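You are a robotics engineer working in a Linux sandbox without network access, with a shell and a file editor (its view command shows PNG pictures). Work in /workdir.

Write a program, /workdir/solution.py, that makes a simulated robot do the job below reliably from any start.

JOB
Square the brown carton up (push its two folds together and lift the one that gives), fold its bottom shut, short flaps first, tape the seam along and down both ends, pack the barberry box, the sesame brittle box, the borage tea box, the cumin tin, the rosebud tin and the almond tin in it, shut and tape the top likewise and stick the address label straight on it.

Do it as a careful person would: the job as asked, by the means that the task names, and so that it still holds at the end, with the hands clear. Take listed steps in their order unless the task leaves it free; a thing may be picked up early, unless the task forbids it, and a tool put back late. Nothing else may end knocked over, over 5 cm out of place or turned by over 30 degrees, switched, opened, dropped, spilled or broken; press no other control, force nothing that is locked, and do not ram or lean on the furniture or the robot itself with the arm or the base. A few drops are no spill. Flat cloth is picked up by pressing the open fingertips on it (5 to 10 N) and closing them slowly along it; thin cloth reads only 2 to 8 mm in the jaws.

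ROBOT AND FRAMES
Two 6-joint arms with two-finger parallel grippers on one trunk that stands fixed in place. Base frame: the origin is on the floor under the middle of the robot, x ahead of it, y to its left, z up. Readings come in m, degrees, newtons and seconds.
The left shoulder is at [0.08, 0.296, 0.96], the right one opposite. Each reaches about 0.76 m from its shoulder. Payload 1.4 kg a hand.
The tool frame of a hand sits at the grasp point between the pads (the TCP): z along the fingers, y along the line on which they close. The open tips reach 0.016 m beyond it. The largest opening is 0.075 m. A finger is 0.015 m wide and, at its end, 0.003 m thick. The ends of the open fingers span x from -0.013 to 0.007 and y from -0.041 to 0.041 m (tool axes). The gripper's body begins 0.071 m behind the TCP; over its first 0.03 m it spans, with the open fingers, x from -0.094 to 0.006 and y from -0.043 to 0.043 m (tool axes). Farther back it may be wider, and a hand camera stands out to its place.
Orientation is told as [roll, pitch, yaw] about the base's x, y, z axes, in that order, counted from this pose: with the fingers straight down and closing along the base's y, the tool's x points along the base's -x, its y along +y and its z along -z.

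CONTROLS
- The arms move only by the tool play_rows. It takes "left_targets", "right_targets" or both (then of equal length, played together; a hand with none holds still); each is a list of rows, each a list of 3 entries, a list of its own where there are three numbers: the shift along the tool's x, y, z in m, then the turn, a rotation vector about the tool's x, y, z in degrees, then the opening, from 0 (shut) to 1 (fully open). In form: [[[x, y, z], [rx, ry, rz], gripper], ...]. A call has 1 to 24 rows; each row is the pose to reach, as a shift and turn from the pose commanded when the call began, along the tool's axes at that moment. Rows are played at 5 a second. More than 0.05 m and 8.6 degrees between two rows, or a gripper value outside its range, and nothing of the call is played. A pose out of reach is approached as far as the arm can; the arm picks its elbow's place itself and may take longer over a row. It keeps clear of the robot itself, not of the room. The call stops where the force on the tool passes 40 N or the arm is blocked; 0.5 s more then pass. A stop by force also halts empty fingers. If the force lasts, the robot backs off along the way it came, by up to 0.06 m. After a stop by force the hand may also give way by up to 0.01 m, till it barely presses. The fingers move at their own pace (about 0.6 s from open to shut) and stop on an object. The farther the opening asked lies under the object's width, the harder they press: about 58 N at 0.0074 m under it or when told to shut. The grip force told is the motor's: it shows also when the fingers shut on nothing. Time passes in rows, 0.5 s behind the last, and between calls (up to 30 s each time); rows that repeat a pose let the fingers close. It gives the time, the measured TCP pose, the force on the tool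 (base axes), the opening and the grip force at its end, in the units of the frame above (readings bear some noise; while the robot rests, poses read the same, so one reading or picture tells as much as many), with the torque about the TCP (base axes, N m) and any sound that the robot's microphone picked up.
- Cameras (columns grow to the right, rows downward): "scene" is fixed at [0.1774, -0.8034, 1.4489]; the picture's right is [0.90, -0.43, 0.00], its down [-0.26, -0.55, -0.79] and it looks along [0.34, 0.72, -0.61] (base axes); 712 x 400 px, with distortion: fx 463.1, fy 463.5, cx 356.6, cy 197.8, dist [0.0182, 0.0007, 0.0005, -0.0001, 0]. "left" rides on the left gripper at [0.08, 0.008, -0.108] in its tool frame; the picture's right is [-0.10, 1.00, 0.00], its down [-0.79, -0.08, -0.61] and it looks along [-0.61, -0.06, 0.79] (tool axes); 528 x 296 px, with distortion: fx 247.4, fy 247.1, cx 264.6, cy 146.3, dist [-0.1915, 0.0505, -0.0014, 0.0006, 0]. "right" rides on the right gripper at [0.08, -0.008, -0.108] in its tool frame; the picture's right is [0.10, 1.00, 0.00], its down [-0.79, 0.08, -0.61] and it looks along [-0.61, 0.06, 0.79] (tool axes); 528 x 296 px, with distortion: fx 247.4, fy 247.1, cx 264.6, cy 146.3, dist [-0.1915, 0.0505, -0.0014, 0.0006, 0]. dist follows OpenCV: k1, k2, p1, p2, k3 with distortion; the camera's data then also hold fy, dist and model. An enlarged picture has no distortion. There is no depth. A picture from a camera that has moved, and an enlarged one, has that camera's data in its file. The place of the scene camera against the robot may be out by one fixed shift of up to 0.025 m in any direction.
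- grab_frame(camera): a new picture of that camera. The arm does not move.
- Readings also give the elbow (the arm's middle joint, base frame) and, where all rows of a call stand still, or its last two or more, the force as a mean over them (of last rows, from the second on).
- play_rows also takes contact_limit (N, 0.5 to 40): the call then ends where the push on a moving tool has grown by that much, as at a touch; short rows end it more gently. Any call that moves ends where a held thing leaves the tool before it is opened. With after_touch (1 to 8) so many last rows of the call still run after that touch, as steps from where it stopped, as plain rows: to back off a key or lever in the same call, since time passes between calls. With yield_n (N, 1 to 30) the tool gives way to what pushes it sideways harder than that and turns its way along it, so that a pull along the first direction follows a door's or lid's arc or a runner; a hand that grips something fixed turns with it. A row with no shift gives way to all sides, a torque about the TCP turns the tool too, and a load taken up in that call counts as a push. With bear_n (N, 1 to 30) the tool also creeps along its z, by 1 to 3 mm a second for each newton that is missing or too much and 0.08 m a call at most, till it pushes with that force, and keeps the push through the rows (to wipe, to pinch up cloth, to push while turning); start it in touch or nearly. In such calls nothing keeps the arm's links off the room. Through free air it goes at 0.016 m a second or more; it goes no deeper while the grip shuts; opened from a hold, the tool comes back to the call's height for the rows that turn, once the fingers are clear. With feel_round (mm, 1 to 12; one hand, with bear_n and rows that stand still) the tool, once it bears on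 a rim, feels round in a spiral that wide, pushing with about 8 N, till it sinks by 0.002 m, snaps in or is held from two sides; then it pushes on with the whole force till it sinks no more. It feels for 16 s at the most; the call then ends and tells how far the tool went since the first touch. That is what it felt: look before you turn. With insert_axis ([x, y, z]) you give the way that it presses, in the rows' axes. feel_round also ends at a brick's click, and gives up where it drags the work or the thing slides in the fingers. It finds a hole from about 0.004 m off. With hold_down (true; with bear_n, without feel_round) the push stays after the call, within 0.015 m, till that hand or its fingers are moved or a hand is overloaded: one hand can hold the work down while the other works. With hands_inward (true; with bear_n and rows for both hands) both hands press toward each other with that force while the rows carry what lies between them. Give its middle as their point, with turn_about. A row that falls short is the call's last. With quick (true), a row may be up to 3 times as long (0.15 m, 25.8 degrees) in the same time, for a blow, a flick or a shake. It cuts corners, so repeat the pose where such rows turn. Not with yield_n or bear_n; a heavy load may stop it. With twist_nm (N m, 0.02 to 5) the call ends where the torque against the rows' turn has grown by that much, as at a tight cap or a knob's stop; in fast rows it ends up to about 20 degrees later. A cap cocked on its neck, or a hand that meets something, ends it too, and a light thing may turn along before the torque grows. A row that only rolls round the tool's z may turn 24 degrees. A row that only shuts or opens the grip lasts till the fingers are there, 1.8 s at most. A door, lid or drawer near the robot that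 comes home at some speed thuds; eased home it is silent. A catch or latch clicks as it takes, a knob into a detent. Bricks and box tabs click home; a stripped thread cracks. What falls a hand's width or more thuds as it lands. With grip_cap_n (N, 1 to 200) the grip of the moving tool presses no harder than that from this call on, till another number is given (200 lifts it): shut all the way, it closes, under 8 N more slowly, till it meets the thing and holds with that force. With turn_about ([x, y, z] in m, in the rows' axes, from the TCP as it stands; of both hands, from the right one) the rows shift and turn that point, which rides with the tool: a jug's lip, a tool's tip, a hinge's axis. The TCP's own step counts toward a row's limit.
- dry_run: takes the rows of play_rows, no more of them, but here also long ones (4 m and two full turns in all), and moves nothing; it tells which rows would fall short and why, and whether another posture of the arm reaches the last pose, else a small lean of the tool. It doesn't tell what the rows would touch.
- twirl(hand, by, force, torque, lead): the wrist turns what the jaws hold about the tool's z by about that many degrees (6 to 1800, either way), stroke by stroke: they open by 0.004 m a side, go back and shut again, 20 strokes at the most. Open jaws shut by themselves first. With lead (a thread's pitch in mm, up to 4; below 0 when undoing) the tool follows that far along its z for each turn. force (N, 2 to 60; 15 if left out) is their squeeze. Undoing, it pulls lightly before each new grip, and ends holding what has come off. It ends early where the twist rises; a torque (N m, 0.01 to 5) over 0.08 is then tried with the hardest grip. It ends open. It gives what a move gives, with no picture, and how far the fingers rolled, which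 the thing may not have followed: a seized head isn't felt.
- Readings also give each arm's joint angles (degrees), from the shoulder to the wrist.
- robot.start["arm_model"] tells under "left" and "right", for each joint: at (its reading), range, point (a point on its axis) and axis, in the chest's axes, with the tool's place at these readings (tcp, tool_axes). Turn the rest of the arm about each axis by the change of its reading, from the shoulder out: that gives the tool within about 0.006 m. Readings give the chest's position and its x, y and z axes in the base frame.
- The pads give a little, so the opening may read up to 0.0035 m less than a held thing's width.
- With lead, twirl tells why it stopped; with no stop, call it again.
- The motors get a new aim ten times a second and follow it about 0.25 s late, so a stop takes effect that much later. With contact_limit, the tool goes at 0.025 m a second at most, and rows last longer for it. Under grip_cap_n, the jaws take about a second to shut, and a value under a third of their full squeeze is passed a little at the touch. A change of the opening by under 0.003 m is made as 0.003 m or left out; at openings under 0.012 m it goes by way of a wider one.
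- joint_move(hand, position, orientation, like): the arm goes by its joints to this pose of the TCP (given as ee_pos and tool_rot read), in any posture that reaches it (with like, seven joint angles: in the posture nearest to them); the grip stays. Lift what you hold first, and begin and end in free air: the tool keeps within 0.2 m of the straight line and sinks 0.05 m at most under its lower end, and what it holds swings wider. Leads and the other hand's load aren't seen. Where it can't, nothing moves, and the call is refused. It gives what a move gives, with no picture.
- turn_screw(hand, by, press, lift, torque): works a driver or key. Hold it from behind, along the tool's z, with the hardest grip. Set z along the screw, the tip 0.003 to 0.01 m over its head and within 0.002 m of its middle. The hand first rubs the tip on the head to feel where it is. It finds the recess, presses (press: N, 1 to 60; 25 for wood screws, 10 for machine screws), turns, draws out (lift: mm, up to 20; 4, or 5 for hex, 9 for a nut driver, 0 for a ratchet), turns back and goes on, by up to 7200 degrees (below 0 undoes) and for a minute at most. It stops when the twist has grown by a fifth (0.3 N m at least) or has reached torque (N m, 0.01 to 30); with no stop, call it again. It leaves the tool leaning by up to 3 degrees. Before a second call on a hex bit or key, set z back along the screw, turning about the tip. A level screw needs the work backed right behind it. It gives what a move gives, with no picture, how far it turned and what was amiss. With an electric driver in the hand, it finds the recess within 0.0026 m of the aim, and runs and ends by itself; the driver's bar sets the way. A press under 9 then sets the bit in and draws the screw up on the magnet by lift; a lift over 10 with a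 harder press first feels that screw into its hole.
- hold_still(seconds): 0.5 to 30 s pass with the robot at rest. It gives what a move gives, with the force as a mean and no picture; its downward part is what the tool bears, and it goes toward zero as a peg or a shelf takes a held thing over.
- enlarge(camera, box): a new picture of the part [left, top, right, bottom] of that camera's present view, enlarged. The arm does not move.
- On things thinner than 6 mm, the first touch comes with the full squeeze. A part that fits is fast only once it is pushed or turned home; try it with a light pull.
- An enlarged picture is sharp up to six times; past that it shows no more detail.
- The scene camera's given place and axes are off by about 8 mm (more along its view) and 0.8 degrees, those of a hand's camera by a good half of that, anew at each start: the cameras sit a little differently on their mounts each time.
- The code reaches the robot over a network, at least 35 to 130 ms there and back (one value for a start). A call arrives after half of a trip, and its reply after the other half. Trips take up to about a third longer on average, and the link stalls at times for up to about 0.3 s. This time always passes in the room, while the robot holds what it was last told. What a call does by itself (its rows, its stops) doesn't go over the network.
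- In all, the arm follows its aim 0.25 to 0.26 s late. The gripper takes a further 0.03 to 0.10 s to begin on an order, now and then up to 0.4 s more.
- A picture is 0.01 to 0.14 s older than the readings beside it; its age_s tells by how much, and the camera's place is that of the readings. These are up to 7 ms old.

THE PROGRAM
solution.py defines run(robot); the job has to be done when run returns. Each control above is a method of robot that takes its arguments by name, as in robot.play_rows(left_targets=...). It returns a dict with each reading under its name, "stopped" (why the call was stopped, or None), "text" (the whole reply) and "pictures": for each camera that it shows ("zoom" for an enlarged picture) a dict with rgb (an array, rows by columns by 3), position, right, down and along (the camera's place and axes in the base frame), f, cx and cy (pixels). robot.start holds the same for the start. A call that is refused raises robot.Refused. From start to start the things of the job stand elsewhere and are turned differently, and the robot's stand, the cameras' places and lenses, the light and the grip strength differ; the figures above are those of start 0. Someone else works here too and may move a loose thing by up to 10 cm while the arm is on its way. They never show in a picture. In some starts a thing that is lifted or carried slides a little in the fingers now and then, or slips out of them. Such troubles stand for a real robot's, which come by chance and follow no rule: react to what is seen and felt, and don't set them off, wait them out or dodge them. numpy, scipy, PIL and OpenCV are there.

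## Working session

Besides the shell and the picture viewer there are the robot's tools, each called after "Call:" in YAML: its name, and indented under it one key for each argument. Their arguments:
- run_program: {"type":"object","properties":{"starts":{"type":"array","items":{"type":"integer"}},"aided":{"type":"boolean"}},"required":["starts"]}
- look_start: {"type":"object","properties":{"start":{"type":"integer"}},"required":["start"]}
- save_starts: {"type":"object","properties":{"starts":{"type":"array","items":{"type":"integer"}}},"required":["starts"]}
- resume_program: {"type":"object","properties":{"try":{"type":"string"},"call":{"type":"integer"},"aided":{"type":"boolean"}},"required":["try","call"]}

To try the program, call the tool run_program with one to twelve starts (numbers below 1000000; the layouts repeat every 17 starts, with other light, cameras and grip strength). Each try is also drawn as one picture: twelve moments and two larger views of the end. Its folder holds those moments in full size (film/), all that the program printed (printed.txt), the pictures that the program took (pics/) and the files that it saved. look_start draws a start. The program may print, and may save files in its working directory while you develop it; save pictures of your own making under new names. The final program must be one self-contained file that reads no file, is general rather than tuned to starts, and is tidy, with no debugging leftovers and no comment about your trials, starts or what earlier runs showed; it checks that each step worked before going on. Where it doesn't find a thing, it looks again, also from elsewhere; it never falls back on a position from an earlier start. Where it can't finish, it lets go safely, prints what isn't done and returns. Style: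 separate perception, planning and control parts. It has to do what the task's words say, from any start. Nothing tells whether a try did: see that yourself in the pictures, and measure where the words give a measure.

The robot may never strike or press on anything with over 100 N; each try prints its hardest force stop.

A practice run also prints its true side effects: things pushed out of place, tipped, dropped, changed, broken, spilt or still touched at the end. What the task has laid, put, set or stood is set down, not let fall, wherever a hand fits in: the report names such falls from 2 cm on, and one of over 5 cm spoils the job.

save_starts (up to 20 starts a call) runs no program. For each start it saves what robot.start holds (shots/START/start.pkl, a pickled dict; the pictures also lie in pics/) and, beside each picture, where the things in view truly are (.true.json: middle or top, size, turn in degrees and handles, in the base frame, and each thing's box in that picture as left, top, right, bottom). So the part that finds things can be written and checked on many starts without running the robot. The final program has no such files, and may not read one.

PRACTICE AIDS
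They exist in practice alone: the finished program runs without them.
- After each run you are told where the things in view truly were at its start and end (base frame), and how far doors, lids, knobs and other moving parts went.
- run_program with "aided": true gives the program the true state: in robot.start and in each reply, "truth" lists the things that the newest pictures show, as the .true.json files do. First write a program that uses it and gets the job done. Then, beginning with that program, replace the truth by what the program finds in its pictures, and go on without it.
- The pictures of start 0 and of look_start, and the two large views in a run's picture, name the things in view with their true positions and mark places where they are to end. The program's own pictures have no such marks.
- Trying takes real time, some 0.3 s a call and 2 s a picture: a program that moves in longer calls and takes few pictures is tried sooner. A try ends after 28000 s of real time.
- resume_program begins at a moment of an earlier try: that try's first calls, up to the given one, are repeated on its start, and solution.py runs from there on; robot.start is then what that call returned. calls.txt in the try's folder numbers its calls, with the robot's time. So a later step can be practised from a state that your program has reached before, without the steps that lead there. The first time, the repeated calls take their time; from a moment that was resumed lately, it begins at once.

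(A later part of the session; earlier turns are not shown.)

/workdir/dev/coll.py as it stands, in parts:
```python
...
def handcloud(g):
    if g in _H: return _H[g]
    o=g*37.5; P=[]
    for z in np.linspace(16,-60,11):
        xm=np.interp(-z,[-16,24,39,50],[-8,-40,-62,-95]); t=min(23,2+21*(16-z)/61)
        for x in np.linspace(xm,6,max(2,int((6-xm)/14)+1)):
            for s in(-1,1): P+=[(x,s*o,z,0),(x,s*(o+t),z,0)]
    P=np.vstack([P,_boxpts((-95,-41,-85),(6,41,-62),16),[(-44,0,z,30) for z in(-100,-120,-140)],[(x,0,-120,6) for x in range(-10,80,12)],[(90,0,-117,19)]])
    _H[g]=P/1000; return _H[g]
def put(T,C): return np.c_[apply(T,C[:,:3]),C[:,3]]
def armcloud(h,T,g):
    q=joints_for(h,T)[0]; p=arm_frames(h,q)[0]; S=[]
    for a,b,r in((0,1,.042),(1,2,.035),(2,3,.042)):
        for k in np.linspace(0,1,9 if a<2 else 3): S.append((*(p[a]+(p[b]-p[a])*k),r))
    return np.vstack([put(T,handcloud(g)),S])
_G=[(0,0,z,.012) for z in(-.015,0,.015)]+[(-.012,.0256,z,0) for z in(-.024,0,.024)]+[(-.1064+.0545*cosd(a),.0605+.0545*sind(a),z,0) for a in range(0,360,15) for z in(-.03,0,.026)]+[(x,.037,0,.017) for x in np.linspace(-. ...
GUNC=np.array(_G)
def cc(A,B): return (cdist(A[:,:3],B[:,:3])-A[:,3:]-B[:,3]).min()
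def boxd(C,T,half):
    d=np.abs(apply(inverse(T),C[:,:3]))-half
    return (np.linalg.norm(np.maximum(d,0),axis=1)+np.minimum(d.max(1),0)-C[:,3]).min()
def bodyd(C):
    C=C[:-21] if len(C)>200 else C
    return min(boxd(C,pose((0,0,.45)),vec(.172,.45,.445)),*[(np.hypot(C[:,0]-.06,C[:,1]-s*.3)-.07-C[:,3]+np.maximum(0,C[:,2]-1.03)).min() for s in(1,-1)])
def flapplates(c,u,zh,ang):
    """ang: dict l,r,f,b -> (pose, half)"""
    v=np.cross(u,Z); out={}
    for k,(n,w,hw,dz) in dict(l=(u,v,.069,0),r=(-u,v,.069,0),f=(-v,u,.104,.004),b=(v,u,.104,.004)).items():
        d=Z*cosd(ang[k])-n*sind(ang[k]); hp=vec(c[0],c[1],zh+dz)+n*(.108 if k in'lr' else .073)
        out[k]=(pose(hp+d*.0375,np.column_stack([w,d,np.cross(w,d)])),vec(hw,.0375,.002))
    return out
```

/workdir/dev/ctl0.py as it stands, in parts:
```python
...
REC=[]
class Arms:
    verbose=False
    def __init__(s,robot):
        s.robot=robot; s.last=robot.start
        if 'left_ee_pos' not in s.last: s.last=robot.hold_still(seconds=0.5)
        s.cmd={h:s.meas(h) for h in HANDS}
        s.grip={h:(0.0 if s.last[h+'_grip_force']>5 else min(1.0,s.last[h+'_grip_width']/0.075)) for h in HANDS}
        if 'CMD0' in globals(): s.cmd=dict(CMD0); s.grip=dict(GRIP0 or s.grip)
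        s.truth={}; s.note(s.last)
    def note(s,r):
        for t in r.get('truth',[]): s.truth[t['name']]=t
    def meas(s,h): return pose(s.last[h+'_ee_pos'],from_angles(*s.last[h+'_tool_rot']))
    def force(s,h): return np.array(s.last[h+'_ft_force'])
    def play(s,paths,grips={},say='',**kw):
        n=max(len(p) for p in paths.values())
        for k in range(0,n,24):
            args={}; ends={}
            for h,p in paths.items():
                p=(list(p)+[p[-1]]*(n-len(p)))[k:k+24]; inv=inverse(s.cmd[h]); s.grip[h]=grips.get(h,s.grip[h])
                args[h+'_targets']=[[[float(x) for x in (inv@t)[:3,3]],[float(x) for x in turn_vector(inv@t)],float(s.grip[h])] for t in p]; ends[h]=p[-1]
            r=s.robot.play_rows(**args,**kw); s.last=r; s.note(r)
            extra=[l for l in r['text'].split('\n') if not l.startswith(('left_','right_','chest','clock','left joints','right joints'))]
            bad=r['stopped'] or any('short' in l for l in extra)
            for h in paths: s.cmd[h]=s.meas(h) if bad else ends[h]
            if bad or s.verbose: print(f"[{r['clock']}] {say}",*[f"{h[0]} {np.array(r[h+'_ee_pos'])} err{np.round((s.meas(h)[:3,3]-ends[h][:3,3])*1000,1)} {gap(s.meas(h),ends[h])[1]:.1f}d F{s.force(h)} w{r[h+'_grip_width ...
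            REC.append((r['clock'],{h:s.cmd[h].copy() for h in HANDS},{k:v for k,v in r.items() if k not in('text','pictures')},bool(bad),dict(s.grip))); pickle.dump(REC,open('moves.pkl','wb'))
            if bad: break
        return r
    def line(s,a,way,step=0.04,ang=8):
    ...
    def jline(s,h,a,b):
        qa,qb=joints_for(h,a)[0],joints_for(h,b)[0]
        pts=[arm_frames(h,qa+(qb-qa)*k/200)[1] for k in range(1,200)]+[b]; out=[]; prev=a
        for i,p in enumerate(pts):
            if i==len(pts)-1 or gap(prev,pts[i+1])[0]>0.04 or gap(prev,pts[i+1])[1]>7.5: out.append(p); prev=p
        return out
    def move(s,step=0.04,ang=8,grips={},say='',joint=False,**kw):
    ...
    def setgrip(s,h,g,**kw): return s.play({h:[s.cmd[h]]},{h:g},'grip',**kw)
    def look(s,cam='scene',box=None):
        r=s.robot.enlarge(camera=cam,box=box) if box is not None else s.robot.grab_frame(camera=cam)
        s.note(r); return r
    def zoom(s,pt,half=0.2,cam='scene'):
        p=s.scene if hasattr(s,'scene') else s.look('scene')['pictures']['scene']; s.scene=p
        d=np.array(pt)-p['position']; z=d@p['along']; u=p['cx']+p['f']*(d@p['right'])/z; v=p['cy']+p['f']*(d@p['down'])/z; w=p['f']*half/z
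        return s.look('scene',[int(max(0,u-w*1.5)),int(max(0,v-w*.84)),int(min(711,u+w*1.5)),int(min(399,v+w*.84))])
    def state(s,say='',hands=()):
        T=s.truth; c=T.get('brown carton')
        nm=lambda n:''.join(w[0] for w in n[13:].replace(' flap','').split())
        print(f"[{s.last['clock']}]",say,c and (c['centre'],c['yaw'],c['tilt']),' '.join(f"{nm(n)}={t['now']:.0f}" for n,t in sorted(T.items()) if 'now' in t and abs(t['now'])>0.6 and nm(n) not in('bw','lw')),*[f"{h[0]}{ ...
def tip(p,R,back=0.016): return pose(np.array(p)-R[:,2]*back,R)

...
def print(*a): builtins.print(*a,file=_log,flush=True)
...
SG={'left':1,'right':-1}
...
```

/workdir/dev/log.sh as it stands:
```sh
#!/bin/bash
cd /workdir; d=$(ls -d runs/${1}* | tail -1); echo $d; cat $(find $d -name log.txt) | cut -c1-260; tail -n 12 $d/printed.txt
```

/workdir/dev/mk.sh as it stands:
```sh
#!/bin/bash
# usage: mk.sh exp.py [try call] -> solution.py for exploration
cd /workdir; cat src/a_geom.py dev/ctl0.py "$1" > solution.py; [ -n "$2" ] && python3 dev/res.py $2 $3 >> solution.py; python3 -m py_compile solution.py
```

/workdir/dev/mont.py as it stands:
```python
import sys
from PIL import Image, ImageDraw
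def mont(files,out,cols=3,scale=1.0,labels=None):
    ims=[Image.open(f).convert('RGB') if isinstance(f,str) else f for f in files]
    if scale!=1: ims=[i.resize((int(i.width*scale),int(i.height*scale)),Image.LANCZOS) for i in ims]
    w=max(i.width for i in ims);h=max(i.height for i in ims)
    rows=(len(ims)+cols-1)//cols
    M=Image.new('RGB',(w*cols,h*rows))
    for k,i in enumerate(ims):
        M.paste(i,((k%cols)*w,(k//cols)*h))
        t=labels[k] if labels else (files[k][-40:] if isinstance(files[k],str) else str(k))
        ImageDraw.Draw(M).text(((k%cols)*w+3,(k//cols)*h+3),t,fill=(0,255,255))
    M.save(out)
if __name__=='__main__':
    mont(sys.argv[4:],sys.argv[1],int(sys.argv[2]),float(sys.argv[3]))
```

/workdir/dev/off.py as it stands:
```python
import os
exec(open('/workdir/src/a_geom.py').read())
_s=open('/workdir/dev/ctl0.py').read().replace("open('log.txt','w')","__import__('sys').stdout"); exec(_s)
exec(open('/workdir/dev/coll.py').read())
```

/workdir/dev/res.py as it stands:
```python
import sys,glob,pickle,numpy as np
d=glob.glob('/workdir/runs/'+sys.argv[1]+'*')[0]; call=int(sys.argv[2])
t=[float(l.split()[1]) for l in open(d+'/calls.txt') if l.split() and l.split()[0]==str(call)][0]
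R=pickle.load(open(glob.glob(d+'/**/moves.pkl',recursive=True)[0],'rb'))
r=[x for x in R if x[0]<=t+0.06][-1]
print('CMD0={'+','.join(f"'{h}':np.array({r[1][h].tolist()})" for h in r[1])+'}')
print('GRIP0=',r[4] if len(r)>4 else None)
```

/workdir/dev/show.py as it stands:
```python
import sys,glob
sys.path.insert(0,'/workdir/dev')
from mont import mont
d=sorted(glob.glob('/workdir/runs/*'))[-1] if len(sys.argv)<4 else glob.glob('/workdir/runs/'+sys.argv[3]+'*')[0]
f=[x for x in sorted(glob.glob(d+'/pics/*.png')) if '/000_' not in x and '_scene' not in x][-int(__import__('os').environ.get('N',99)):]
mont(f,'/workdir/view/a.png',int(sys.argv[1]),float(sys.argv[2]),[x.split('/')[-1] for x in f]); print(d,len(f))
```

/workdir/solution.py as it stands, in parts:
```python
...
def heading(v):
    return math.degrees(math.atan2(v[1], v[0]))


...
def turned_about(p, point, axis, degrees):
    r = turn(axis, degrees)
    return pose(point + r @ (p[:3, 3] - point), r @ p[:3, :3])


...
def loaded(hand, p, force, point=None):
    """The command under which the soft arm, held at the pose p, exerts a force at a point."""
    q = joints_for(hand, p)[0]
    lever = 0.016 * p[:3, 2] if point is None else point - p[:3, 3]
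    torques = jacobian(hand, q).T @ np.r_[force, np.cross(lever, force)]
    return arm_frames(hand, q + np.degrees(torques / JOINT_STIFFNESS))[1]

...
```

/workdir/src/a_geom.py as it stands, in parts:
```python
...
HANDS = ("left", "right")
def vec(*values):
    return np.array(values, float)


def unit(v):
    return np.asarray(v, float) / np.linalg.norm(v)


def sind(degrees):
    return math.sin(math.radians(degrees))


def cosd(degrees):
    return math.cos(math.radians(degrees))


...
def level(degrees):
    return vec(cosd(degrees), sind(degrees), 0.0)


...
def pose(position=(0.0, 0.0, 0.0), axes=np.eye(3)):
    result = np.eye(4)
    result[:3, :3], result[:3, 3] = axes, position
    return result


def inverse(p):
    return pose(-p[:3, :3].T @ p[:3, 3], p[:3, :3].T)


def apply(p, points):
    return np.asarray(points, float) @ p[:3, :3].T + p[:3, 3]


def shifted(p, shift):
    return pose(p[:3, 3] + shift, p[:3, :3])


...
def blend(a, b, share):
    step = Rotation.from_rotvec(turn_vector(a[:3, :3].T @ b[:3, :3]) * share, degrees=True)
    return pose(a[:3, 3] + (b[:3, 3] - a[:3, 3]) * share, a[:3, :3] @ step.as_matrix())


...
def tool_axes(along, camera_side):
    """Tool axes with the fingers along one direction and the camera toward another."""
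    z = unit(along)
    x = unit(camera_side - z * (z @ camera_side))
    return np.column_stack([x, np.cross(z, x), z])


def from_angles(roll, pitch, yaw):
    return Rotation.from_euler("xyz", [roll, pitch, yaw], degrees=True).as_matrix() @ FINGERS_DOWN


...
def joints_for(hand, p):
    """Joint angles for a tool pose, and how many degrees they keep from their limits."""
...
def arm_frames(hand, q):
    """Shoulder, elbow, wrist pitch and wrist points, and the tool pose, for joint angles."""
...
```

Call:
run_program:
  starts: [13]
  aided: true

```text
start 13: the program ran to its end; ended at 31 s after 262 calls; force stops 0; side effects: none; picture: runs/030_start13/film.png
truly, at the start (base frame, m): brown carton middle [0.398, 0.084, 0.742], turned -90.0 degrees; barberry box middle [0.627, 0.404, 0.758], turned -34.0 degrees; brown carton inside top [0.353, 0.084, 0.818], turned -90.0 degrees; sesame brittle box middle [0.387, 0.292, 0.755], turned 38.0 degrees; borage tea box middle [0.587, 0.266, 0.76], turned -62.0 degrees; cumin tin middle [0.424, 0.397, 0.759], turned -56.0 degrees; rosebud tin middle [0.282, 0.316, 0.76], turned 137.0 degrees; almond tin middle [0.305, 0.409, 0.76], turned -60.0 degrees; address label middle [0.558, -0.449, 0.815], turned -81.0 degrees; brown carton back bottom flap middle [0.308, -0.065, 0.751], turned to 0.0 degrees (shut 90.0, open 0.0); brown carton right bottom flap middle [0.311, -0.1, 0.744], turned to -0.0 degrees (shut 90.0, open 0.0); brown carton front bottom flap middle [0.309, 0.085, 0.742], turned to 0.0 degrees (shut 90.0, open 0.0); brown carton left bottom flap middle [0.313, 0.12, 0.748], turned to 0.0 degrees (shut 90.0, open 0.0); brown carton back wall middle [0.397, -0.066, 0.751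], turned to 178.0 degrees (shut 90.0, open 0.0); brown carton right wall middle [0.396, -0.101, 0.744], turned to 2.0 degrees (shut 90.0, open 0.0); brown carton left wall middle [0.398, 0.119, 0.748], turned to 2.0 degrees (shut 90.0, open 0.0)
truly, at the end (base frame, m): brown carton middle [0.398, 0.084, 0.742], turned -90.0 degrees; barberry box middle [0.627, 0.404, 0.758], turned -34.0 degrees; brown carton inside top [0.353, 0.084, 0.818], turned -90.0 degrees; sesame brittle box middle [0.387, 0.292, 0.755], turned 38.0 degrees; borage tea box middle [0.587, 0.266, 0.76], turned -62.0 degrees; cumin tin middle [0.424, 0.397, 0.759], turned -56.0 degrees; rosebud tin middle [0.282, 0.316, 0.76], turned 137.0 degrees; almond tin middle [0.305, 0.409, 0.76], turned -60.0 degrees; address label middle [0.558, -0.449, 0.815], turned -81.0 degrees; red tape gun middle [0.457, -0.279, 0.769], turned -1.0 degrees; brown carton left bottom flap middle [0.313, 0.12, 0.748], turned to 0.0 degrees (shut 90.0, open 0.0); brown carton left wall middle [0.398, 0.119, 0.748], turned to 2.0 degrees (shut 90.0, open 0.0); brown carton right bottom flap middle [0.311, -0.1, 0.744], turned to -0.0 degrees (shut 90.0, open 0.0); brown carton right wall middle [0.396, -0.101, 0.744], turned to 2.0 degrees (shut 90.0, open 0.0); brown carton left top flap middle [0.483, 0.119, 0.748], turned to 0.0 degrees (shut 90.0, open 0.0); brown carton front bottom flap middle [0.309, 0.085, 0.742], turned to 0.0 degrees (shut 90.0, open 0.0)
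truly, parts that move: brown carton back bottom flap turns from 90 (shut) to 0 (open) degrees: 0 at the start, 0 to 0 on the way, 0 at the end; brown carton right bottom flap turns from 90 (shut) to 0 (open) degrees: -0 at the start, -0 to -0 on the way, -0 at the end; brown carton front bottom flap turns from 90 (shut) to 0 (open) degrees: 0 at the start, 0 to 0 on the way, 0 at the end; brown carton left bottom flap turns from 90 (shut) to 0 (open) degrees: 0 at the start, 0 to 0 on the way, 0 at the end; brown carton back wall turns from 90 (shut) to 0 (open) degrees: 178 at the start, 178 to 178 on the way, 178 at the end; brown carton right wall turns from 90 (shut) to 0 (open) degrees: 2 at the start, 2 to 2 on the way, 2 at the end; brown carton left wall turns from 90 (shut) to 0 (open) degrees: 2 at the start, 2 to 2 on the way, 2 at the end; brown carton left top flap turns from 90 (shut) to 0 (open) degrees: 0 at the start, 0 to 0 on the way, 0 at the end
```

```bash
cd /workdir; cat $(find runs/030* -name log.txt) | cut -c1-700 | head
```

```text
left hand would fall short: row 15, 16, 17 (row 15: the arm would meet the other arm; short by 0.005 m and 0.0 degrees; another posture of the arm reaches the last pose)
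right hand would fall short: row 16, 17 (row 16: the arm would meet the other arm; short by 0.008 m and 0.0 degrees; another posture of the arm reaches the last pose)
left hand would fall short: row 15, 16, 17 (row 15: the arm would meet the other arm; short by 0.007 m and 0.0 degrees; another posture of the arm reaches the last pose)
right hand would fall short: row 16, 17 (row 16: the arm would meet the other arm; short by 0.008 m and 0.0 degrees; another posture of the arm reaches the last pose)
every row is in reach
left hand would fall short: row 21, 22, 23 (row 21: the arm would meet the other arm; short by 0.004 m and 0.0 degrees; another posture of the arm reaches the last pose)
right hand would fall short: row 22, 23 (row 22: the arm would meet the other arm; short by 0.009 m and 0.0 degrees; another posture of the arm reaches the last pose)
```

```bash
cd /workdir; cat > /tmp/t.py <<'EOF'
exec(open('/workdir/dev/off.py').read())
import glob,re
D=pickle.load(open(glob.glob('/workdir/runs/030*/**/dry.pkl',recursive=True)[0],'rb'))
res=[]
for g,W,txt in D:
    m=re.search(r'left hand would fall short.*?\(row (\d+): the arm would meet the other arm; short by ([\d.]+)',txt)
    if not m: continue
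    k=int(m[1])-1
    if k<1: continue
    L=armcloud('left',blend(W['left'][k],W['left'][k-1],min(1,float(m[2])/0.0084)),g); R=armcloud('right',W['right'][k-1],g)
    d=cdist(L[:,:3],R[:,:3])-L[:,3:]-R[:,3]; i,j=np.unravel_index(d.argmin(),d.shape)
    def nm(i,C,T):
        n=len(C)-i
        if n<=3: return 'wrist'
        if n<=21: return 'arm'
        if n==22: return 'cam'
        if n<=30: return 'boom'
        if n<=33: return 'motor'
        z=apply(inverse(T),C[i,:3])[2]
        return 'plate' if z<-0.061 else 'finger' if z<-0.02 else 'tip'
    res.append((g,'-'.join(sorted([nm(i,L,W['left'][k]),nm(j,R,W['right'][k-1])])),d.min()))
from collections import defaultdict
G=defaultdict(list)
for g,n,d in res: G[n].append(round(d*1000))
for k in sorted(G): print(k,sorted(G[k]))
EOF
python3 /tmp/t.py
```

```text
boom-cam [-20, -14, 11]
boom-plate [-3, 0, 2]
cam-cam [-1, 16]
cam-motor [-35, -32, -15, -14, -12]
cam-plate [-10, -8, -6, -6, -2]
cam-wrist [-20, -9, -6, 3, 15, 44, 53]
finger-finger [3, 4, 5, 6]
finger-motor [-26, -26, -24, -23, -22, -18, -18, -16, -14, -14, -14, -12, -9, -8, -7, -6, -5, -3, -2, -2, -2, 0]
finger-plate [2, 3, 4, 13, 23]
finger-tip [1, 50]
finger-wrist [0]
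motor-plate [-28, -23, -22, -22, -15, -15, -12, -11, 2, 2]
motor-tip [-5]
plate-plate [2, 2, 3, 6, 26, 33, 44]
plate-tip [4, 5]
plate-wrist [36, 47]
tip-tip [14]
```

```bash
cd /workdir; cat > /tmp/t.py <<'EOF'
exec(open('/workdir/dev/off.py').read())
import glob,re
D=pickle.load(open(glob.glob('/workdir/runs/030*/**/dry.pkl',recursive=True)[0],'rb'))
S=[]
for g,W,txt in D:
    m=re.search(r'left hand would fall short.*?\(row (\d+): the arm would meet the other arm; short by ([\d.]+)',txt)
    if not m: continue
    k=int(m[1])-1
    if k<1: continue
    S.append((g,blend(W['left'][k],W['left'][k-1],min(1,float(m[2])/0.0084)),W['right'][k-1]))
R=pickle.load(open(glob.glob('/workdir/runs/023*/**/moves.pkl',recursive=True)[0],'rb'))
for t,cmd,r,bad in (R[1],R[6]): S.append((0.0,*[pose(r[h+'_ee_pos'],from_angles(*r[h+'_tool_rot'])) for h in HANDS]))
pre=[]
for g,L,R in S:
    e=[]
    for h,T in zip(HANDS,(L,R)):
        q=joints_for(h,T)[0]; p=arm_frames(h,q)[0]; lk=unit(p[3]-p[2]); sd=level(q[0]+90)
        e.append((put(T,handcloud(g)[:-12]),T,pose(p[3],np.column_stack([np.cross(sd,lk),sd,lk])),p))
    pre.append((e,cc(e[0][0],e[1][0])))
def extra(e,x):
    _,T,J,p=e
    a=np.array([(-.044,0,-.1,x[0]),(-.044,0,-.14,x[0]),(x[1],0,x[2],x[3])])
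    b=np.array([(x[4],x[5],x[6],x[7]),(x[8],x[9],x[10],x[11]),(0,0,0,x[12]),(0,x[13],-.074,x[14]),(0,-x[15],-.074,x[14])])
    return np.vstack([put(T,a),put(J,b)])
def resid(x):
    out=[]
    for e,d0 in pre:
        a,b=extra(e[0],x),extra(e[1],x)
        out.append(min(d0,cc(a,b),cc(a,e[1][0]),cc(e[0][0],b))-0.003)
    return np.array(out)
best=None
rng=np.random.default_rng(0)
for it in range(8):
    x0=np.array([.01,.09,-.117,.008,-.06,0,0,.03,-.06,0,-.03,.03,.03,.02,.03,.02])+rng.normal(0,0.008,16)*(it>0)
    r=optimize.least_squares(lambda x:np.r_[resid(x),0.03*(x-x0)],x0,loss='soft_l1',f_scale=0.004,x_scale=0.01,max_nfev=30)
    if best is None or r.cost<best.cost: best=r
print(best.x.round(3)); print(np.sort((resid(best.x)*1000).round()))
EOF
python3 /tmp/t.py
```

```text
[-0.     0.098 -0.111  0.009 -0.076  0.001  0.007  0.031 -0.075 -0.006 -0.058  0.024  0.028  0.035  0.022  0.031]
[-12. -11. -10.  -5.  -3.  -3.  -3.  -3.  -3.  -2.  -2.  -2.  -2.  -2.  -2.  -2.  -2.  -2.  -2.  -2.  -2.  -2.  -2.  -2.  -1.  -1.  -1.  -1.  -1.  -1.  -1.
  -1.  -1.  -1.  -1.  -1.  -1.  -1.  -1.  -1.  -1.  -1.  -1.  -1.   0.   0.  -0.  -0.  -0.  -0.   0.   0.   0.  -0.  -0.  -0.  -0.  -0.   0.   0.  -0.   1.
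   1.   1.   1.   2.   2.   2.   2.   2.   2.   2.   3.   3.   3.   3.   4.   4.   4.   4.   5.   6.   6.   8.]
```

```bash
cd /workdir; python3 - <<'EOF'
s=open('/workdir/dev/coll.py').read()
a=s.index('def armcloud'); b=s.index('_G=[')
s=s[:a]+'''def armcloud(h,T,g):
    q=joints_for(h,T)[0]; p=arm_frames(h,q)[0]; S=[]
    lk=unit(p[3]-p[2]); sd=level(q[0]+90); J=pose(p[3],np.column_stack([np.cross(sd,lk),sd,lk]))
    for a,b,r in((0,1,.042),(1,2,.033)):
        for k in np.linspace(0,0.92,8): S.append((*(p[a]+(p[b]-p[a])*k),r))
    W=np.array([(-.076,0,.007,.031),(-.075,0,-.058,.024),(0,0,0,.03),(0,.02,-.074,.033),(0,-.02,-.074,.033)])
    return np.vstack([put(T,handcloud(g)),put(J,W),S])
'''+s[b:]
s=s.replace("C=C[:-21] if","C=C[:-16] if").replace("(-44,0,z,30)","(-44,0,z,28)").replace("(90,0,-117,19)","(92,0,-115,16)")
open('/workdir/dev/coll.py','w').write(s)
EOF
cat >> dev/ctl0.py <<'EOF'
def tube(A,look=True):
    if look: A.look('scene')
    T=A.truth; c=T['brown carton']; u=level(c['yaw']+180); v=np.cross(u,Z); th=T['brown carton right wall']['now']
    w=-u*cosd(th)+v*sind(th); p=np.array(c['centre'])+w*0.075; p[2]=0.915
    return p,u,w,th
def tilted(u,lam,beta,cam=None):
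    """fingers down; hand leans toward +u by lam, toward -v (robot) by beta"""
    v=np.cross(u,Z); z=unit(-Z-u*math.tan(math.radians(lam))+v*math.tan(math.radians(beta)))
    return tool_axes(z,-v if cam is None else cam)
def pinch(h,c,u,w,beta=25):
    return pose(c+SG[h]*u*0.108+Z*0.058,tool_axes(-Z*cosd(beta)+w*sind(beta),-w))
def shortpush(h,c,u,a,r=0.06,dv=-0.025,beta=20):
    s=SG[h]*u; v=np.cross(u,Z); n=s*cosd(a)+Z*sind(a); lam=np.interp(a,[0,60,120],[20,20,8])
    return tip(c+s*0.108+v*dv+(Z*cosd(a)-s*sind(a))*r+n*0.005,tilted(u,SG[h]*lam,beta)),-n
EOF
cat > /tmp/t.py <<'EOF'
exec(open('/workdir/dev/off.py').read())
c=vec(0.3895,0.0215,0.915); u=Y
for th in (52,70,90):
    w=-u*cosd(th)+X*sind(th)
    print(th,[[round(joints_for(h,shifted(pinch(h,c,u,w,b),Z*dz))[1]) for dz in(0,0.05)] for b in (15,25,35) for h in HANDS])
for c,H in ((vec(0.42,0,0.915),90),(vec(0.44,0,0.915),120),(vec(0.44,0,0.915),135),(vec(0.44,0,0.915),150)):
  u=level(H); w=np.cross(u,Z); print(c,H)
  for h,o in (HANDS,HANDS[::-1]):
    P=pinch(o,c,u,w); out=[]
    for a in (0,30,60,90,120,135):
        T=shortpush(h,c,u,a)[0]; C=armcloud(h,T,0); pl=flapplates(c,u,0.915,dict(l=0,r=0,f=0,b=0))
        out.append((a,round(joints_for(h,T)[1]),round(1000*cc(C,armcloud(o,P,0))),*[round(1000*boxd(C,*pl[k])) for k in 'fb']))
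    print(' ',h,round(joints_for(o,P)[1]),out)
EOF
python3 /tmp/t.py
```

```text
52 [[25, 13], [12, -1], [39, 27], [16, 3], [53, 41], [19, 7]]
70 [[26, 14], [17, 4], [39, 28], [25, 13], [53, 42], [33, 22]]
90 [[24, 12], [21, 9], [36, 24], [33, 22], [48, 37], [46, 34]]
[0.42  0.    0.915] 90
  left 34 [(0, 38, 161, 33, 79), (30, 39, 125, 28, 67), (60, 44, 98, 19, 48), (90, 45, 70, 11, 32), (120, 47, 68, 6, 30), (135, 50, 83, 2, 30)]
  right 34 [(0, 38, 161, 33, 79), (30, 39, 125, 28, 67), (60, 44, 98, 19, 48), (90, 45, 70, 11, 32), (120, 47, 68, 6, 30), (135, 50, 83, 2, 30)]
[0.44  0.    0.915] 120
  left 30 [(0, 39, 143, 33, 79), (30, 40, 113, 28, 67), (60, 43, 96, 19, 48), (90, 40, 73, 11, 32), (120, 39, 49, 6, 30), (135, 42, 55, 2, 30)]
  right 21 [(0, 14, 130, 33, 79), (30, 19, 104, 28, 67), (60, 26, 93, 19, 48), (90, 34, 67, 11, 32), (120, 41, 56, 6, 30), (135, 43, 63, 2, 30)]
[0.44  0.    0.915] 135
  left 19 [(0, 31, 123, 33, 79), (30, 30, 95, 28, 67), (60, 30, 80, 19, 48), (90, 30, 63, 11, 32), (120, 30, 45, 6, 30), (135, 30, 50, 2, 30)]
  right 11 [(0, -19, 120, 33, 79), (30, -8, 94, 28, 67), (60, 10, 79, 19, 48), (90, 24, 46, 11, 32), (120, 34, 29, 6, 30), (135, 36, 37, 2, 30)]
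[0.44  0.    0.915] 150
  left -9 [(0, 7, 85, 33, 79), (30, 9, 66, 28, 67), (60, 10, 50, 19, 48), (90, 11, 38, 11, 32), (120, 11, 27, 6, 30), (135, 11, 38, 2, 30)]
  right 0 [(0, -66, 94, 33, 79), (30, -44, 77, 28, 67), (60, -21, 61, 19, 48), (90, 9, 44, 11, 32), (120, 24, 28, 6, 30), (135, 25, 35, 2, 30)]
```

```bash
cd /workdir; sed -i 's/r=0.06,dv=-0.025,beta=20/r=0.06,dv=-0.015,beta=20/; s/def pinch(h,c,u,w,beta=25)/def pinch(h,c,u,w,beta=32)/' dev/ctl0.py
cat > dev/c1.py <<'EOF'
def run(robot):
    A=Arms(robot); A.setgrip('right',1.0); A.move(right=shifted(A.cmd['right'],Z*0.04))
    c,u,w,th=tube(A); A.state('free')
    P={h:pinch(h,c,u,w) for h in HANDS}
    A.move(**{h:shifted(P[h],Z*0.04) for h in HANDS},joint=True,grips={'left':0.6,'right':0.6}); A.look('left'); A.look('right')
    A.move(**P,step=0.02); A.move(**P,grips={'left':0,'right':0},grip_cap_n=25); A.move(**P); A.state('pinched',HANDS); print(A.last['left_grip_width'],A.last['right_grip_width'])
    c2=vec(0.42,0,0.915); u2=level(95)
    W={h:[] for h in HANDS}
    for k in np.linspace(0,1,9)[1:]:
        uu=level(heading(u)+(95-heading(u))*k); t=th+(90-th)*k; ww=-uu*cosd(t)+np.cross(uu,Z)*sind(t)
        for h in HANDS: W[h].append(pinch(h,c+(c2-c)*k+Z*0.008*(k<1),uu,ww))
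    A.move(**W,step=0.015); c,u,w,th=tube(A); A.state('square',HANDS); A.look('left'); A.look('right')
    PR=A.cmd['right']; A.move(right=loaded('right',PR,-Z*14),step=0.01)
    A.setgrip('left',0.5); A.move(left=shifted(A.cmd['left'],Z*0.045),step=0.02); c,u,w,th=tube(A); A.state('released',HANDS)
    h='left'; T0=shortpush(h,c,u,-12)[0]
    A.move(left=[shifted(T0,Z*0.035),shifted(T0,Z*0.035),T0],grips={h:0},step=0.02)
    for a in (0,20,40,60,80,100,115,130):
        T,n=shortpush(h,c,u,a); A.move(left=loaded(h,T,n*(2 if a==0 else 5)),step=0.008); A.state(a,HANDS)
    A.zoom(c,0.15)
    A.move(left=[shortpush(h,c,u,a)[0] for a in(100,70,40,20)],step=0.015); A.state('up'); A.zoom(c,0.15)
EOF
dev/mk.sh dev/c1.py 018 65; tail -2 solution.py | cut -c1-100
```

```text
CMD0={'left':np.array([[-0.9999984769132877, -0.0017453257076118663, -3.046171104809261e-06, 0.3021]
GRIP0= None
```

Call:
resume_program:
  try: "018_start13"
  call: 65
  aided: true

```text
start 13: the program ran to its end; ended at 113 s after 30 calls; force stops 0; side effects: pc carton back bottom is still touched; picture: runs/031_start13/film.png
truly, at the start (base frame, m): brown carton middle [0.398, 0.084, 0.742], turned -90.0 degrees; barberry box middle [0.627, 0.404, 0.758], turned -34.0 degrees; brown carton inside top [0.353, 0.084, 0.818], turned -90.0 degrees; sesame brittle box middle [0.387, 0.292, 0.755], turned 38.0 degrees; borage tea box middle [0.587, 0.266, 0.76], turned -62.0 degrees; cumin tin middle [0.424, 0.397, 0.759], turned -56.0 degrees; rosebud tin middle [0.282, 0.316, 0.76], turned 137.0 degrees; almond tin middle [0.305, 0.409, 0.76], turned -60.0 degrees; address label middle [0.558, -0.449, 0.815], turned -81.0 degrees; brown carton back bottom flap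 middle [0.308, -0.065, 0.751], turned to 0.0 degrees (shut 90.0, open 0.0); brown carton right bottom flap middle [0.311, -0.1, 0.744], turned to -0.0 degrees (shut 90.0, open 0.0); brown carton front bottom flap middle [0.309, 0.085, 0.742], turned to 0.0 degrees (shut 90.0, open 0.0); brown carton left bottom flap middle [0.313, 0.12, 0.748], turned to 0.0 degrees (shut 90.0, open 0.0); brown carton back wall middle [0.397, -0.066, 0.751], turned to 178.0 degrees (shut 90.0, open 0.0); brown carton right wall middle [0.396, -0.101, 0.744], turned to 2.0 degrees (shut 90.0, open 0.0); brown carton left wall middle [0.398, 0.119, 0.748], turned to 2.0 degrees (shut 90.0, open 0.0)
truly, at the end (base frame, m): brown carton middle [0.287, -0.178, 0.866], turned 4.0 degrees; barberry box middle [0.627, 0.404, 0.758], turned -34.0 degrees; sesame brittle box middle [0.387, 0.292, 0.755], turned 38.0 degrees; borage tea box middle [0.587, 0.266, 0.76], turned -62.0 degrees; cumin tin middle [0.424, 0.397, 0.759], turned -56.0 degrees; rosebud tin middle [0.282, 0.316, 0.76], turned 137.0 degrees; almond tin middle [0.305, 0.409, 0.76], turned -60.0 degrees; address label middle [0.558, -0.449, 0.815], turned -81.0 degrees; brown carton back bottom flap middle [0.413, -0.096, 0.955], turned to 1.2 degrees (shut 90.0, open 0.0); brown carton right bottom flap middle [0.461, -0.131, 0.951], turned to -1.4 degrees (shut 90.0, open 0.0); brown carton back wall middle [0.413, -0.095, 0.866], turned to 152.4 degrees (shut 90.0, open 0.0); brown carton right wall middle [0.461, -0.13, 0.866], turned to 27.6 degrees (shut 90.0, open 0.0); brown carton front bottom flap middle [0.286, -0.178, 0.955], turned to 0.6 degrees (shut 90.0, open 0.0); brown carton left bottom flap middle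 [0.239, -0.143, 0.951], turned to 0.4 degrees (shut 90.0, open 0.0); brown carton back top flap middle [0.413, -0.095, 0.778], turned to 0.5 degrees (shut 90.0, open 0.0); brown carton right top flap middle [0.46, -0.13, 0.782], turned to 0.4 degrees (shut 90.0, open 0.0)
truly, parts that move: brown carton back bottom flap turns from 90 (shut) to 0 (open) degrees: 0 at the start, -0.1 to 3.7 on the way, 1.2 at the end; brown carton right bottom flap turns from 90 (shut) to 0 (open) degrees: -0 at the start, -1.4 to -0 on the way, -1.4 at the end; brown carton front bottom flap turns from 90 (shut) to 0 (open) degrees: 0 at the start, 0 to 1 on the way, 0.6 at the end; brown carton left bottom flap turns from 90 (shut) to 0 (open) degrees: 0 at the start, 0 to 1.5 on the way, 0.4 at the end; brown carton back wall turns from 90 (shut) to 0 (open) degrees: 178 at the start, 127.3 to 178 on the way, 152.4 at the end; brown carton right wall turns from 90 (shut) to 0 (open) degrees: 2 at the start, 2 to 52.7 on the way, 27.6 at the end; brown carton left wall turns from 90 (shut) to 0 (open) degrees: 2 at the start, 2 to 52.7 on the way, 52.7 at the end; brown carton back top flap turns from 90 (shut) to 0 (open) degrees: 1.2 at the start, 0.5 to 1.2 on the way, 0.5 at the end
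```

```bash
cd /workdir; dev/log.sh; N=6 python3 dev/show.py 2 0.75
```

```text
runs/031_start13
[86.3] free ([0.325, 0.065, 0.866], -90.0, 90) bt=1 fb=1 rw=52
[96.2] pinched ([0.243, -0.042, 0.866], -42.0, 87) bb=4 fb=1 lb=1 lt=-1 rb=-1 rt=1 rw=33 l[0.383  0.1267 0.9715] F[-0.2  0.7 -0.3] r[ 0.397  -0.0837  0.979 ] F[3.  0.9 2.3]
0.0 0.0029
[98.4] square ([0.287, -0.176, 0.866], 4.0, 89) lt=-1 rb=-1 rw=28 l[0.4102 0.1078 0.973 ] F[-0.8  2.   0.2] r[ 0.4282 -0.103   0.974 ] F[0.4 0.3 1.8]
[103.1] released ([0.286, -0.178, 0.866], 4.0, 90) bb=1 lt=-1 rb=-1 rw=28 l[0.4105 0.1086 1.0178] F[ 1.4 -0.6  0.4] r[ 0.4264 -0.1045  0.9712] F[ 0.   0.9 14.4]
  !! margin left -61.13503586235769 [array([ -78.,   59.,   14.,  124.,   21., -179.])]
[105.3]  l [0.3474 0.0178 1.019 ] err[126.3 185.7  32.1] 59.2d F[-2.4  4.  -2.5] w0.0  left hand out of reach, approached as far as the arm can: row 6 (row 6: the arm would meet the other arm; short by 0.006 m and 2.0 degrees)
  !! margin left -59.622454022943856 [array([ -76.,   62.,   14.,  120.,   24., -178.])]
[106.1]  l [0.3472 0.0181 1.0194] err[113.1 144.4  49.8] 60.1d F[-0.4  1.8 -0.3] w0.0  left hand out of reach, approached as far as the arm can: row 1 (row 1: the arm would meet the other arm; short by 0.008 m and 2.0 degrees)
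[106.1] 0 ([0.287, -0.178, 0.866], 4.0, 90) bb=1 lt=-1 rb=-1 rw=28 l[0.3472 0.0181 1.0194] F[-0.4  1.8 -0.3] r[ 0.4264 -0.1045  0.9712] F[-1.   1.4 14.3]
  !! margin left -57.676924158543045 [array([ -73.,   63.,   14.,  118.,   26., -176.])]
[107.0]  l [0.3472 0.018  1.0194] err[ 81.8 141.1  55.2] 61.1d F[-0.8  2.8 -1.6] w0.0  left hand out of reach, approached as far as the arm can: row 1 (row 1: the arm would meet the other arm; short by 0.008 m and 3.0 degrees)
[107.0] 20 ([0.287, -0.178, 0.866], 4.0, 90) bb=1 lt=-1 rb=-1 rw=28 l[0.3472 0.018  1.0194] F[-0.8  2.8 -1.6] r[ 0.4264 -0.1045  0.9712] F[-0.2  0.9 14.9]
  !! margin left -55.14388955636815 [array([ -71.,   65.,   14.,  116.,   25., -173.])]
[107.8]  l [0.3472 0.018  1.0194] err[ 69.9 141.5  69.3] 60.5d F[-0.7  1.2 -1.4] w0.0  left hand out of reach, approached as far as the arm can: row 1 (row 1: the arm would meet the other arm; short by 0.008 m and 3.0 degrees)
[107.8] 40 ([0.287, -0.178, 0.866], 4.0, 90) bb=1 lt=-1 rb=-1 rw=28 l[0.3472 0.018  1.0194] F[-0.7  1.2 -1.4] r[ 0.4264 -0.1046  0.9712] F[-0.5  1.1 14.1]
  !! margin left -53.03652670760712 [array([ -70.,   66.,   14.,  114.,   24., -171.])]
[108.6]  l [0.3472 0.018  1.0194] err[ 63.4 143.9  87.2] 59.9d F[-0.9  2.4 -0.8] w0.0  left hand out of reach, approached as far as the arm can: row 1 (row 1: the arm would meet the other arm; short by 0.008 m and 3.0 degrees)
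[108.6] 60 ([0.287, -0.178, 0.866], 4.0, 90) bb=1 lt=-1 rb=-1 rw=28 l[0.3472 0.018  1.0194] F[-0.9  2.4 -0.8] r[ 0.4264 -0.1046  0.9712] F[-1.   1.7 14.4]
  !! margin left -49.491369876225974 [array([ -68.,   68.,   15.,  113.,   20., -167.])]
[109.4]  l [0.3472 0.018  1.0194] err[ 64.1 143.2 108.5] 59.2d F[-0.5  1.7 -0.1] w0.0  left hand out of reach, approached as far as the arm can: row 1 (row 1: the arm would meet the other arm; short by 0.008 m and 2.0 degrees)
[109.4] 80 ([0.287, -0.178, 0.866], 4.0, 90) bb=1 lt=-1 rb=-1 rw=28 l[0.3472 0.018  1.0194] F[-0.5  1.7 -0.1] r[ 0.4264 -0.1046  0.9712] F[-0.1  0.9 14.4]
  !! margin left -46.719227490138024 [array([ -67.,   70.,   15.,  113.,   15., -165.])]
[110.2]  l [0.3472 0.018  1.0194] err[ 65.8 132.9 118.5] 54.4d F[-1.3  1.6 -1.2] w0.0  left hand out of reach, approached as far as the arm can: row 1 (row 1: the arm would meet the other arm; short by 0.007 m and 2.0 degrees)
[110.2] 100 ([0.287, -0.178, 0.866], 4.0, 90) bb=1 lt=-1 rb=-1 rw=28 l[0.3472 0.018  1.0194] F[-1.3  1.6 -1.2] r[ 0.4264 -0.1046  0.9712] F[-1.   0.5 14.6]
  !! margin left -45.12378141463333 [array([ -67.,   72.,   15.,  112.,   12., -163.])]
[111.0]  l [0.3472 0.018  1.0194] err[ 68.9 124.7 120.8] 50.7d F[-0.8  2.6  0.2] w0.0  left hand out of reach, approached as far as the arm can: row 1 (row 1: the arm would meet the other arm; short by 0.008 m and 2.0 degrees)
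[111.0] 115 ([0.287, -0.178, 0.866], 4.0, 90) bb=1 lt=-1 rb=-1 rw=28 l[0.3472 0.018  1.0194] F[-0.8  2.6  0.2] r[ 0.4264 -0.1046  0.9712] F[-0.3  0.7 14.4]
  !! margin left -45.05340949053334 [array([ -68.,   73.,   14.,  112.,   10., -163.])]
[111.8]  l [0.3472 0.018  1.0194] err[ 75.6 124.2 124.3] 48.9d F[-0.6  1.7 -0.8] w0.0  left hand out of reach, approached as far as the arm can: row 1 (row 1: the arm would meet the other arm; short by 0.008 m and 2.0 degrees)
[111.8] 130 ([0.287, -0.178, 0.866], 4.0, 90) bb=1 lt=-1 rb=-1 rw=28 l[0.3472 0.018  1.0194] F[-0.6  1.7 -0.8] r[ 0.4264 -0.1046  0.9712] F[-0.5  1.5 13.3]
  !! margin left -56.711296784454476 [array([ -67.,   69.,   14.,  113.,   17., -165.])]
[112.9]  l [0.3472 0.018  1.0194] err[ 93.  183.6  32.1] 59.3d F[-1.1  0.7 -0.5] w0.0  left hand out of reach, approached as far as the arm can: row 1 (row 1: the arm would meet the other arm; short by 0.015 m and 4.0 degrees)
[112.9] up ([0.287, -0.178, 0.866], 4.0, 90) bb=1 lt=-1 rb=-1 rw=28
/workdir/runs/031_start13 6
```

View /workdir/view/a.png

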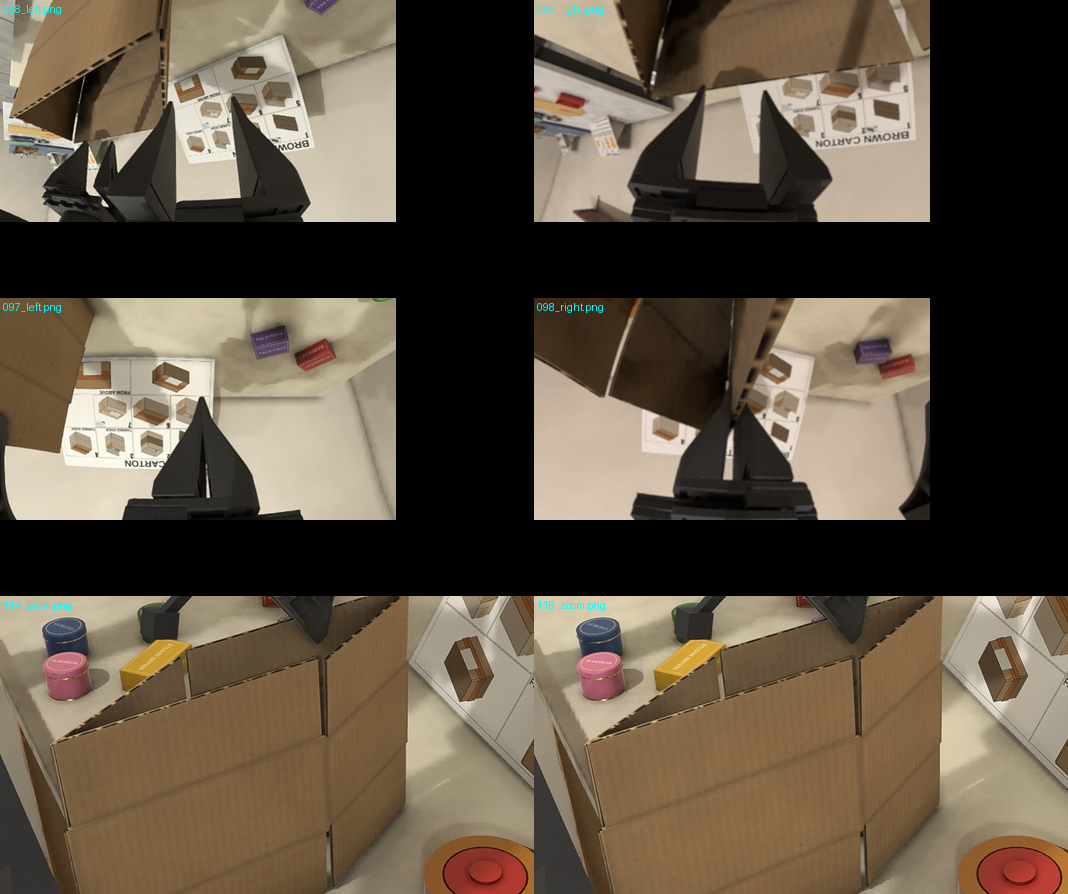

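```bash
cd /workdir; python3 - <<'EOF'
s=open('/workdir/dev/ctl0.py').read()
s=s.replace("            if bad: break\n        return r","            if bad and not r['stopped'] and s.strict: raise SystemExit\n            if bad: break\n        return r").replace("    verbose=False\n","    verbose=False; strict=True\n")
s=s.replace("raise SystemExit","raise Stop()").replace("class Arms:","class Stop(Exception): pass\nclass Arms:")
open('/workdir/dev/ctl0.py','w').write(s)
s=open('/workdir/dev/c1.py').read()
s=s.replace("A.move(right=shifted(A.cmd['right'],Z*0.04))","A.move(right=shifted(turned_about(A.cmd['right'],A.cmd['right'][:3,3],Y,-15),Z*0.08))")
s=s.replace("    A.move(**{h:shifted(P[h],Z*0.04) for h in HANDS},joint=True,grips={'left':0.6,'right':0.6}); A.look('left'); A.look('right')","    A.move(**{h:shifted(pinch(h,c,u,w,45),Z*0.085) for h in HANDS},joint=True,grips={'left':0.6,'right':0.6}); A.state('above',HANDS); A.look('left'); A.look('right')\n    A.move(**{h:shifted(P[h],Z*0.04) for h in HANDS})")
open('/workdir/dev/c1.py','w').write(s)
EOF
cat >> dev/mk.sh <<'EOF'
cat >> solution.py <<'EOT'
_run=run
def run(robot):
    try: _run(robot)
    except Stop: print('STOP')
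EOT
EOF
cat > /tmp/t.py <<'EOF'
exec(open('/workdir/dev/off.py').read())
import subprocess
exec(subprocess.check_output('python3 /workdir/dev/res.py 018 65',shell=True).decode())
c=vec(0.385,0.019,0.915); u=Y; th=52; w=-u*cosd(th)+X*sind(th)
a=shifted(turned_about(CMD0['right'],CMD0['right'][:3,3],Y,-15),Z*0.08); print(joints_for('right',a))
for h in HANDS:
    b=shifted(pinch(h,c,u,w,45),Z*0.085); print(joints_for(h,b))
    print(min(put(T,handcloud(1.0))[:,2].min() for T in Arms.jline(None,h,a if h=='right' else CMD0[h],b)))
EOF
python3 /tmp/t.py; dev/mk.sh dev/c1.py 018 65
```

```text
(array([ 32.1569,  28.702 ,  55.8041,  66.9047,  17.6979, -57.3406]), np.float64(21.095293282928324))
(array([-24.9877,  -8.2475, 103.2094,  40.7833,  -9.1612,   9.2806]), np.float64(47.21670237822819))
0.9661906750114752
(array([ 45.8451,  22.2485,  63.9616,  87.6702, -44.6707,  81.3288]), np.float64(0.32980530093766447))
1.0148771449688372
```

```bash
cd /workdir; cat >> dev/ctl0.py <<'EOF'
def relax(h,T,m=12):
    sd=level(joints_for(h,T)[0][0]+90)
    for a in range(0,60,3):
        R=turned_about(T,T[:3,3],sd,-a)
        if joints_for(h,R)[1]>=m: return R
    return T
EOF
sed -i "s/shifted(pinch(h,c,u,w,45),Z\*0.085)/relax(h,shifted(pinch(h,c,u,w),Z*0.085))/; s/A.move(\*\*{h:shifted(P\[h\],Z\*0.04) for h in HANDS})/A.move(**{h:relax(h,shifted(P[h],Z*0.045),6) for h in HANDS})/" dev/c1.py; dev/mk.sh dev/c1.py 018 65
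```

```text
(no output)
```

Call:
resume_program:
  try: "018_start13"
  call: 65
  aided: true

```text
start 13: the program ran to its end; ended at 120 s after 31 calls; force stops 0; side effects: pc carton right bottom is still touched; picture: runs/032_start13/film.png
truly, at the start (base frame, m): brown carton middle [0.398, 0.084, 0.742], turned -90.0 degrees; barberry box middle [0.627, 0.404, 0.758], turned -34.0 degrees; brown carton inside top [0.353, 0.084, 0.818], turned -90.0 degrees; sesame brittle box middle [0.387, 0.292, 0.755], turned 38.0 degrees; borage tea box middle [0.587, 0.266, 0.76], turned -62.0 degrees; cumin tin middle [0.424, 0.397, 0.759], turned -56.0 degrees; rosebud tin middle [0.282, 0.316, 0.76], turned 137.0 degrees; almond tin middle [0.305, 0.409, 0.76], turned -60.0 degrees; address label middle [0.558, -0.449, 0.815], turned -81.0 degrees; brown carton back bottom flap middle [0.308, -0.065, 0.751], turned to 0.0 degrees (shut 90.0, open 0.0); brown carton right bottom flap middle [0.311, -0.1, 0.744], turned to -0.0 degrees (shut 90.0, open 0.0); brown carton front bottom flap middle [0.309, 0.085, 0.742], turned to 0.0 degrees (shut 90.0, open 0.0); brown carton left bottom flap middle [0.313, 0.12, 0.748], turned to 0.0 degrees (shut 90.0, open 0.0); brown carton back wall middle [0.397, -0.066, 0.751], turned to 178.0 degrees (shut 90.0, open 0.0); brown carton right wall middle [0.396, -0.101, 0.744], turned to 2.0 degrees (shut 90.0, open 0.0); brown carton left wall middle [0.398, 0.119, 0.748], turned to 2.0 degrees (shut 90.0, open 0.0)
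truly, at the end (base frame, m): brown carton middle [0.328, -0.008, 0.866], turned -71.0 degrees; barberry box middle [0.627, 0.404, 0.758], turned -34.0 degrees; borage tea box middle [0.587, 0.266, 0.76], turned -62.0 degrees; cumin tin middle [0.424, 0.397, 0.759], turned -56.0 degrees; rosebud tin middle [0.282, 0.316, 0.76], turned 137.0 degrees; almond tin middle [0.305, 0.409, 0.76], turned -60.0 degrees; address label middle [0.558, -0.449, 0.815], turned -81.0 degrees; brown carton right bottom flap middle [0.441, -0.107, 0.951], turned to 1.2 degrees (shut 90.0, open 0.0); brown carton left bottom flap middle [0.368, 0.103, 0.951], turned to 1.2 degrees (shut 90.0, open 0.0); brown carton front bottom flap middle [0.328, -0.008, 0.955], turned to -0.1 degrees (shut 90.0, open 0.0); brown carton right wall middle [0.441, -0.108, 0.866], turned to 74.3 degrees (shut 90.0, open 0.0); brown carton back bottom flap middle [0.481, 0.003, 0.955], turned to 0.0 degrees (shut 90.0, open 0.0); brown carton left wall middle [0.368, 0.104, 0.866], turned to 74.3 degrees (shut 90.0, open 0.0); brown carton back wall middle [0.481, 0.003, 0.866], turned to 105.6 degrees (shut 90.0, open 0.0); brown carton right top flap middle [0.441, -0.107, 0.782], turned to 0.7 degrees (shut 90.0, open 0.0); brown carton left top flap middle [0.368, 0.104, 0.782], turned to -1.4 degrees (shut 90.0, open 0.0)
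truly, parts that move: brown carton back bottom flap turns from 90 (shut) to 0 (open) degrees: 0 at the start, 0 to 2.8 on the way, 0 at the end; brown carton right bottom flap turns from 90 (shut) to 0 (open) degrees: -0 at the start, -1 to 1.5 on the way, 1.2 at the end; brown carton front bottom flap turns from 90 (shut) to 0 (open) degrees: 0 at the start, -0.1 to 1 on the way, -0.1 at the end; brown carton left bottom flap turns from 90 (shut) to 0 (open) degrees: 0 at the start, -2.8 to 5.2 on the way, 1.2 at the end; brown carton back wall turns from 90 (shut) to 0 (open) degrees: 178 at the start, 94.6 to 178 on the way, 105.6 at the end; brown carton right wall turns from 90 (shut) to 0 (open) degrees: 2 at the start, 2 to 85.4 on the way, 74.3 at the end; brown carton left wall turns from 90 (shut) to 0 (open) degrees: 2 at the start, 2 to 85.4 on the way, 74.3 at the end; brown carton back top flap turns from 90 (shut) to 0 (open) degrees: 1.2 at the start, 1.2 to 1.2 on the way, 1.2 at the end
```

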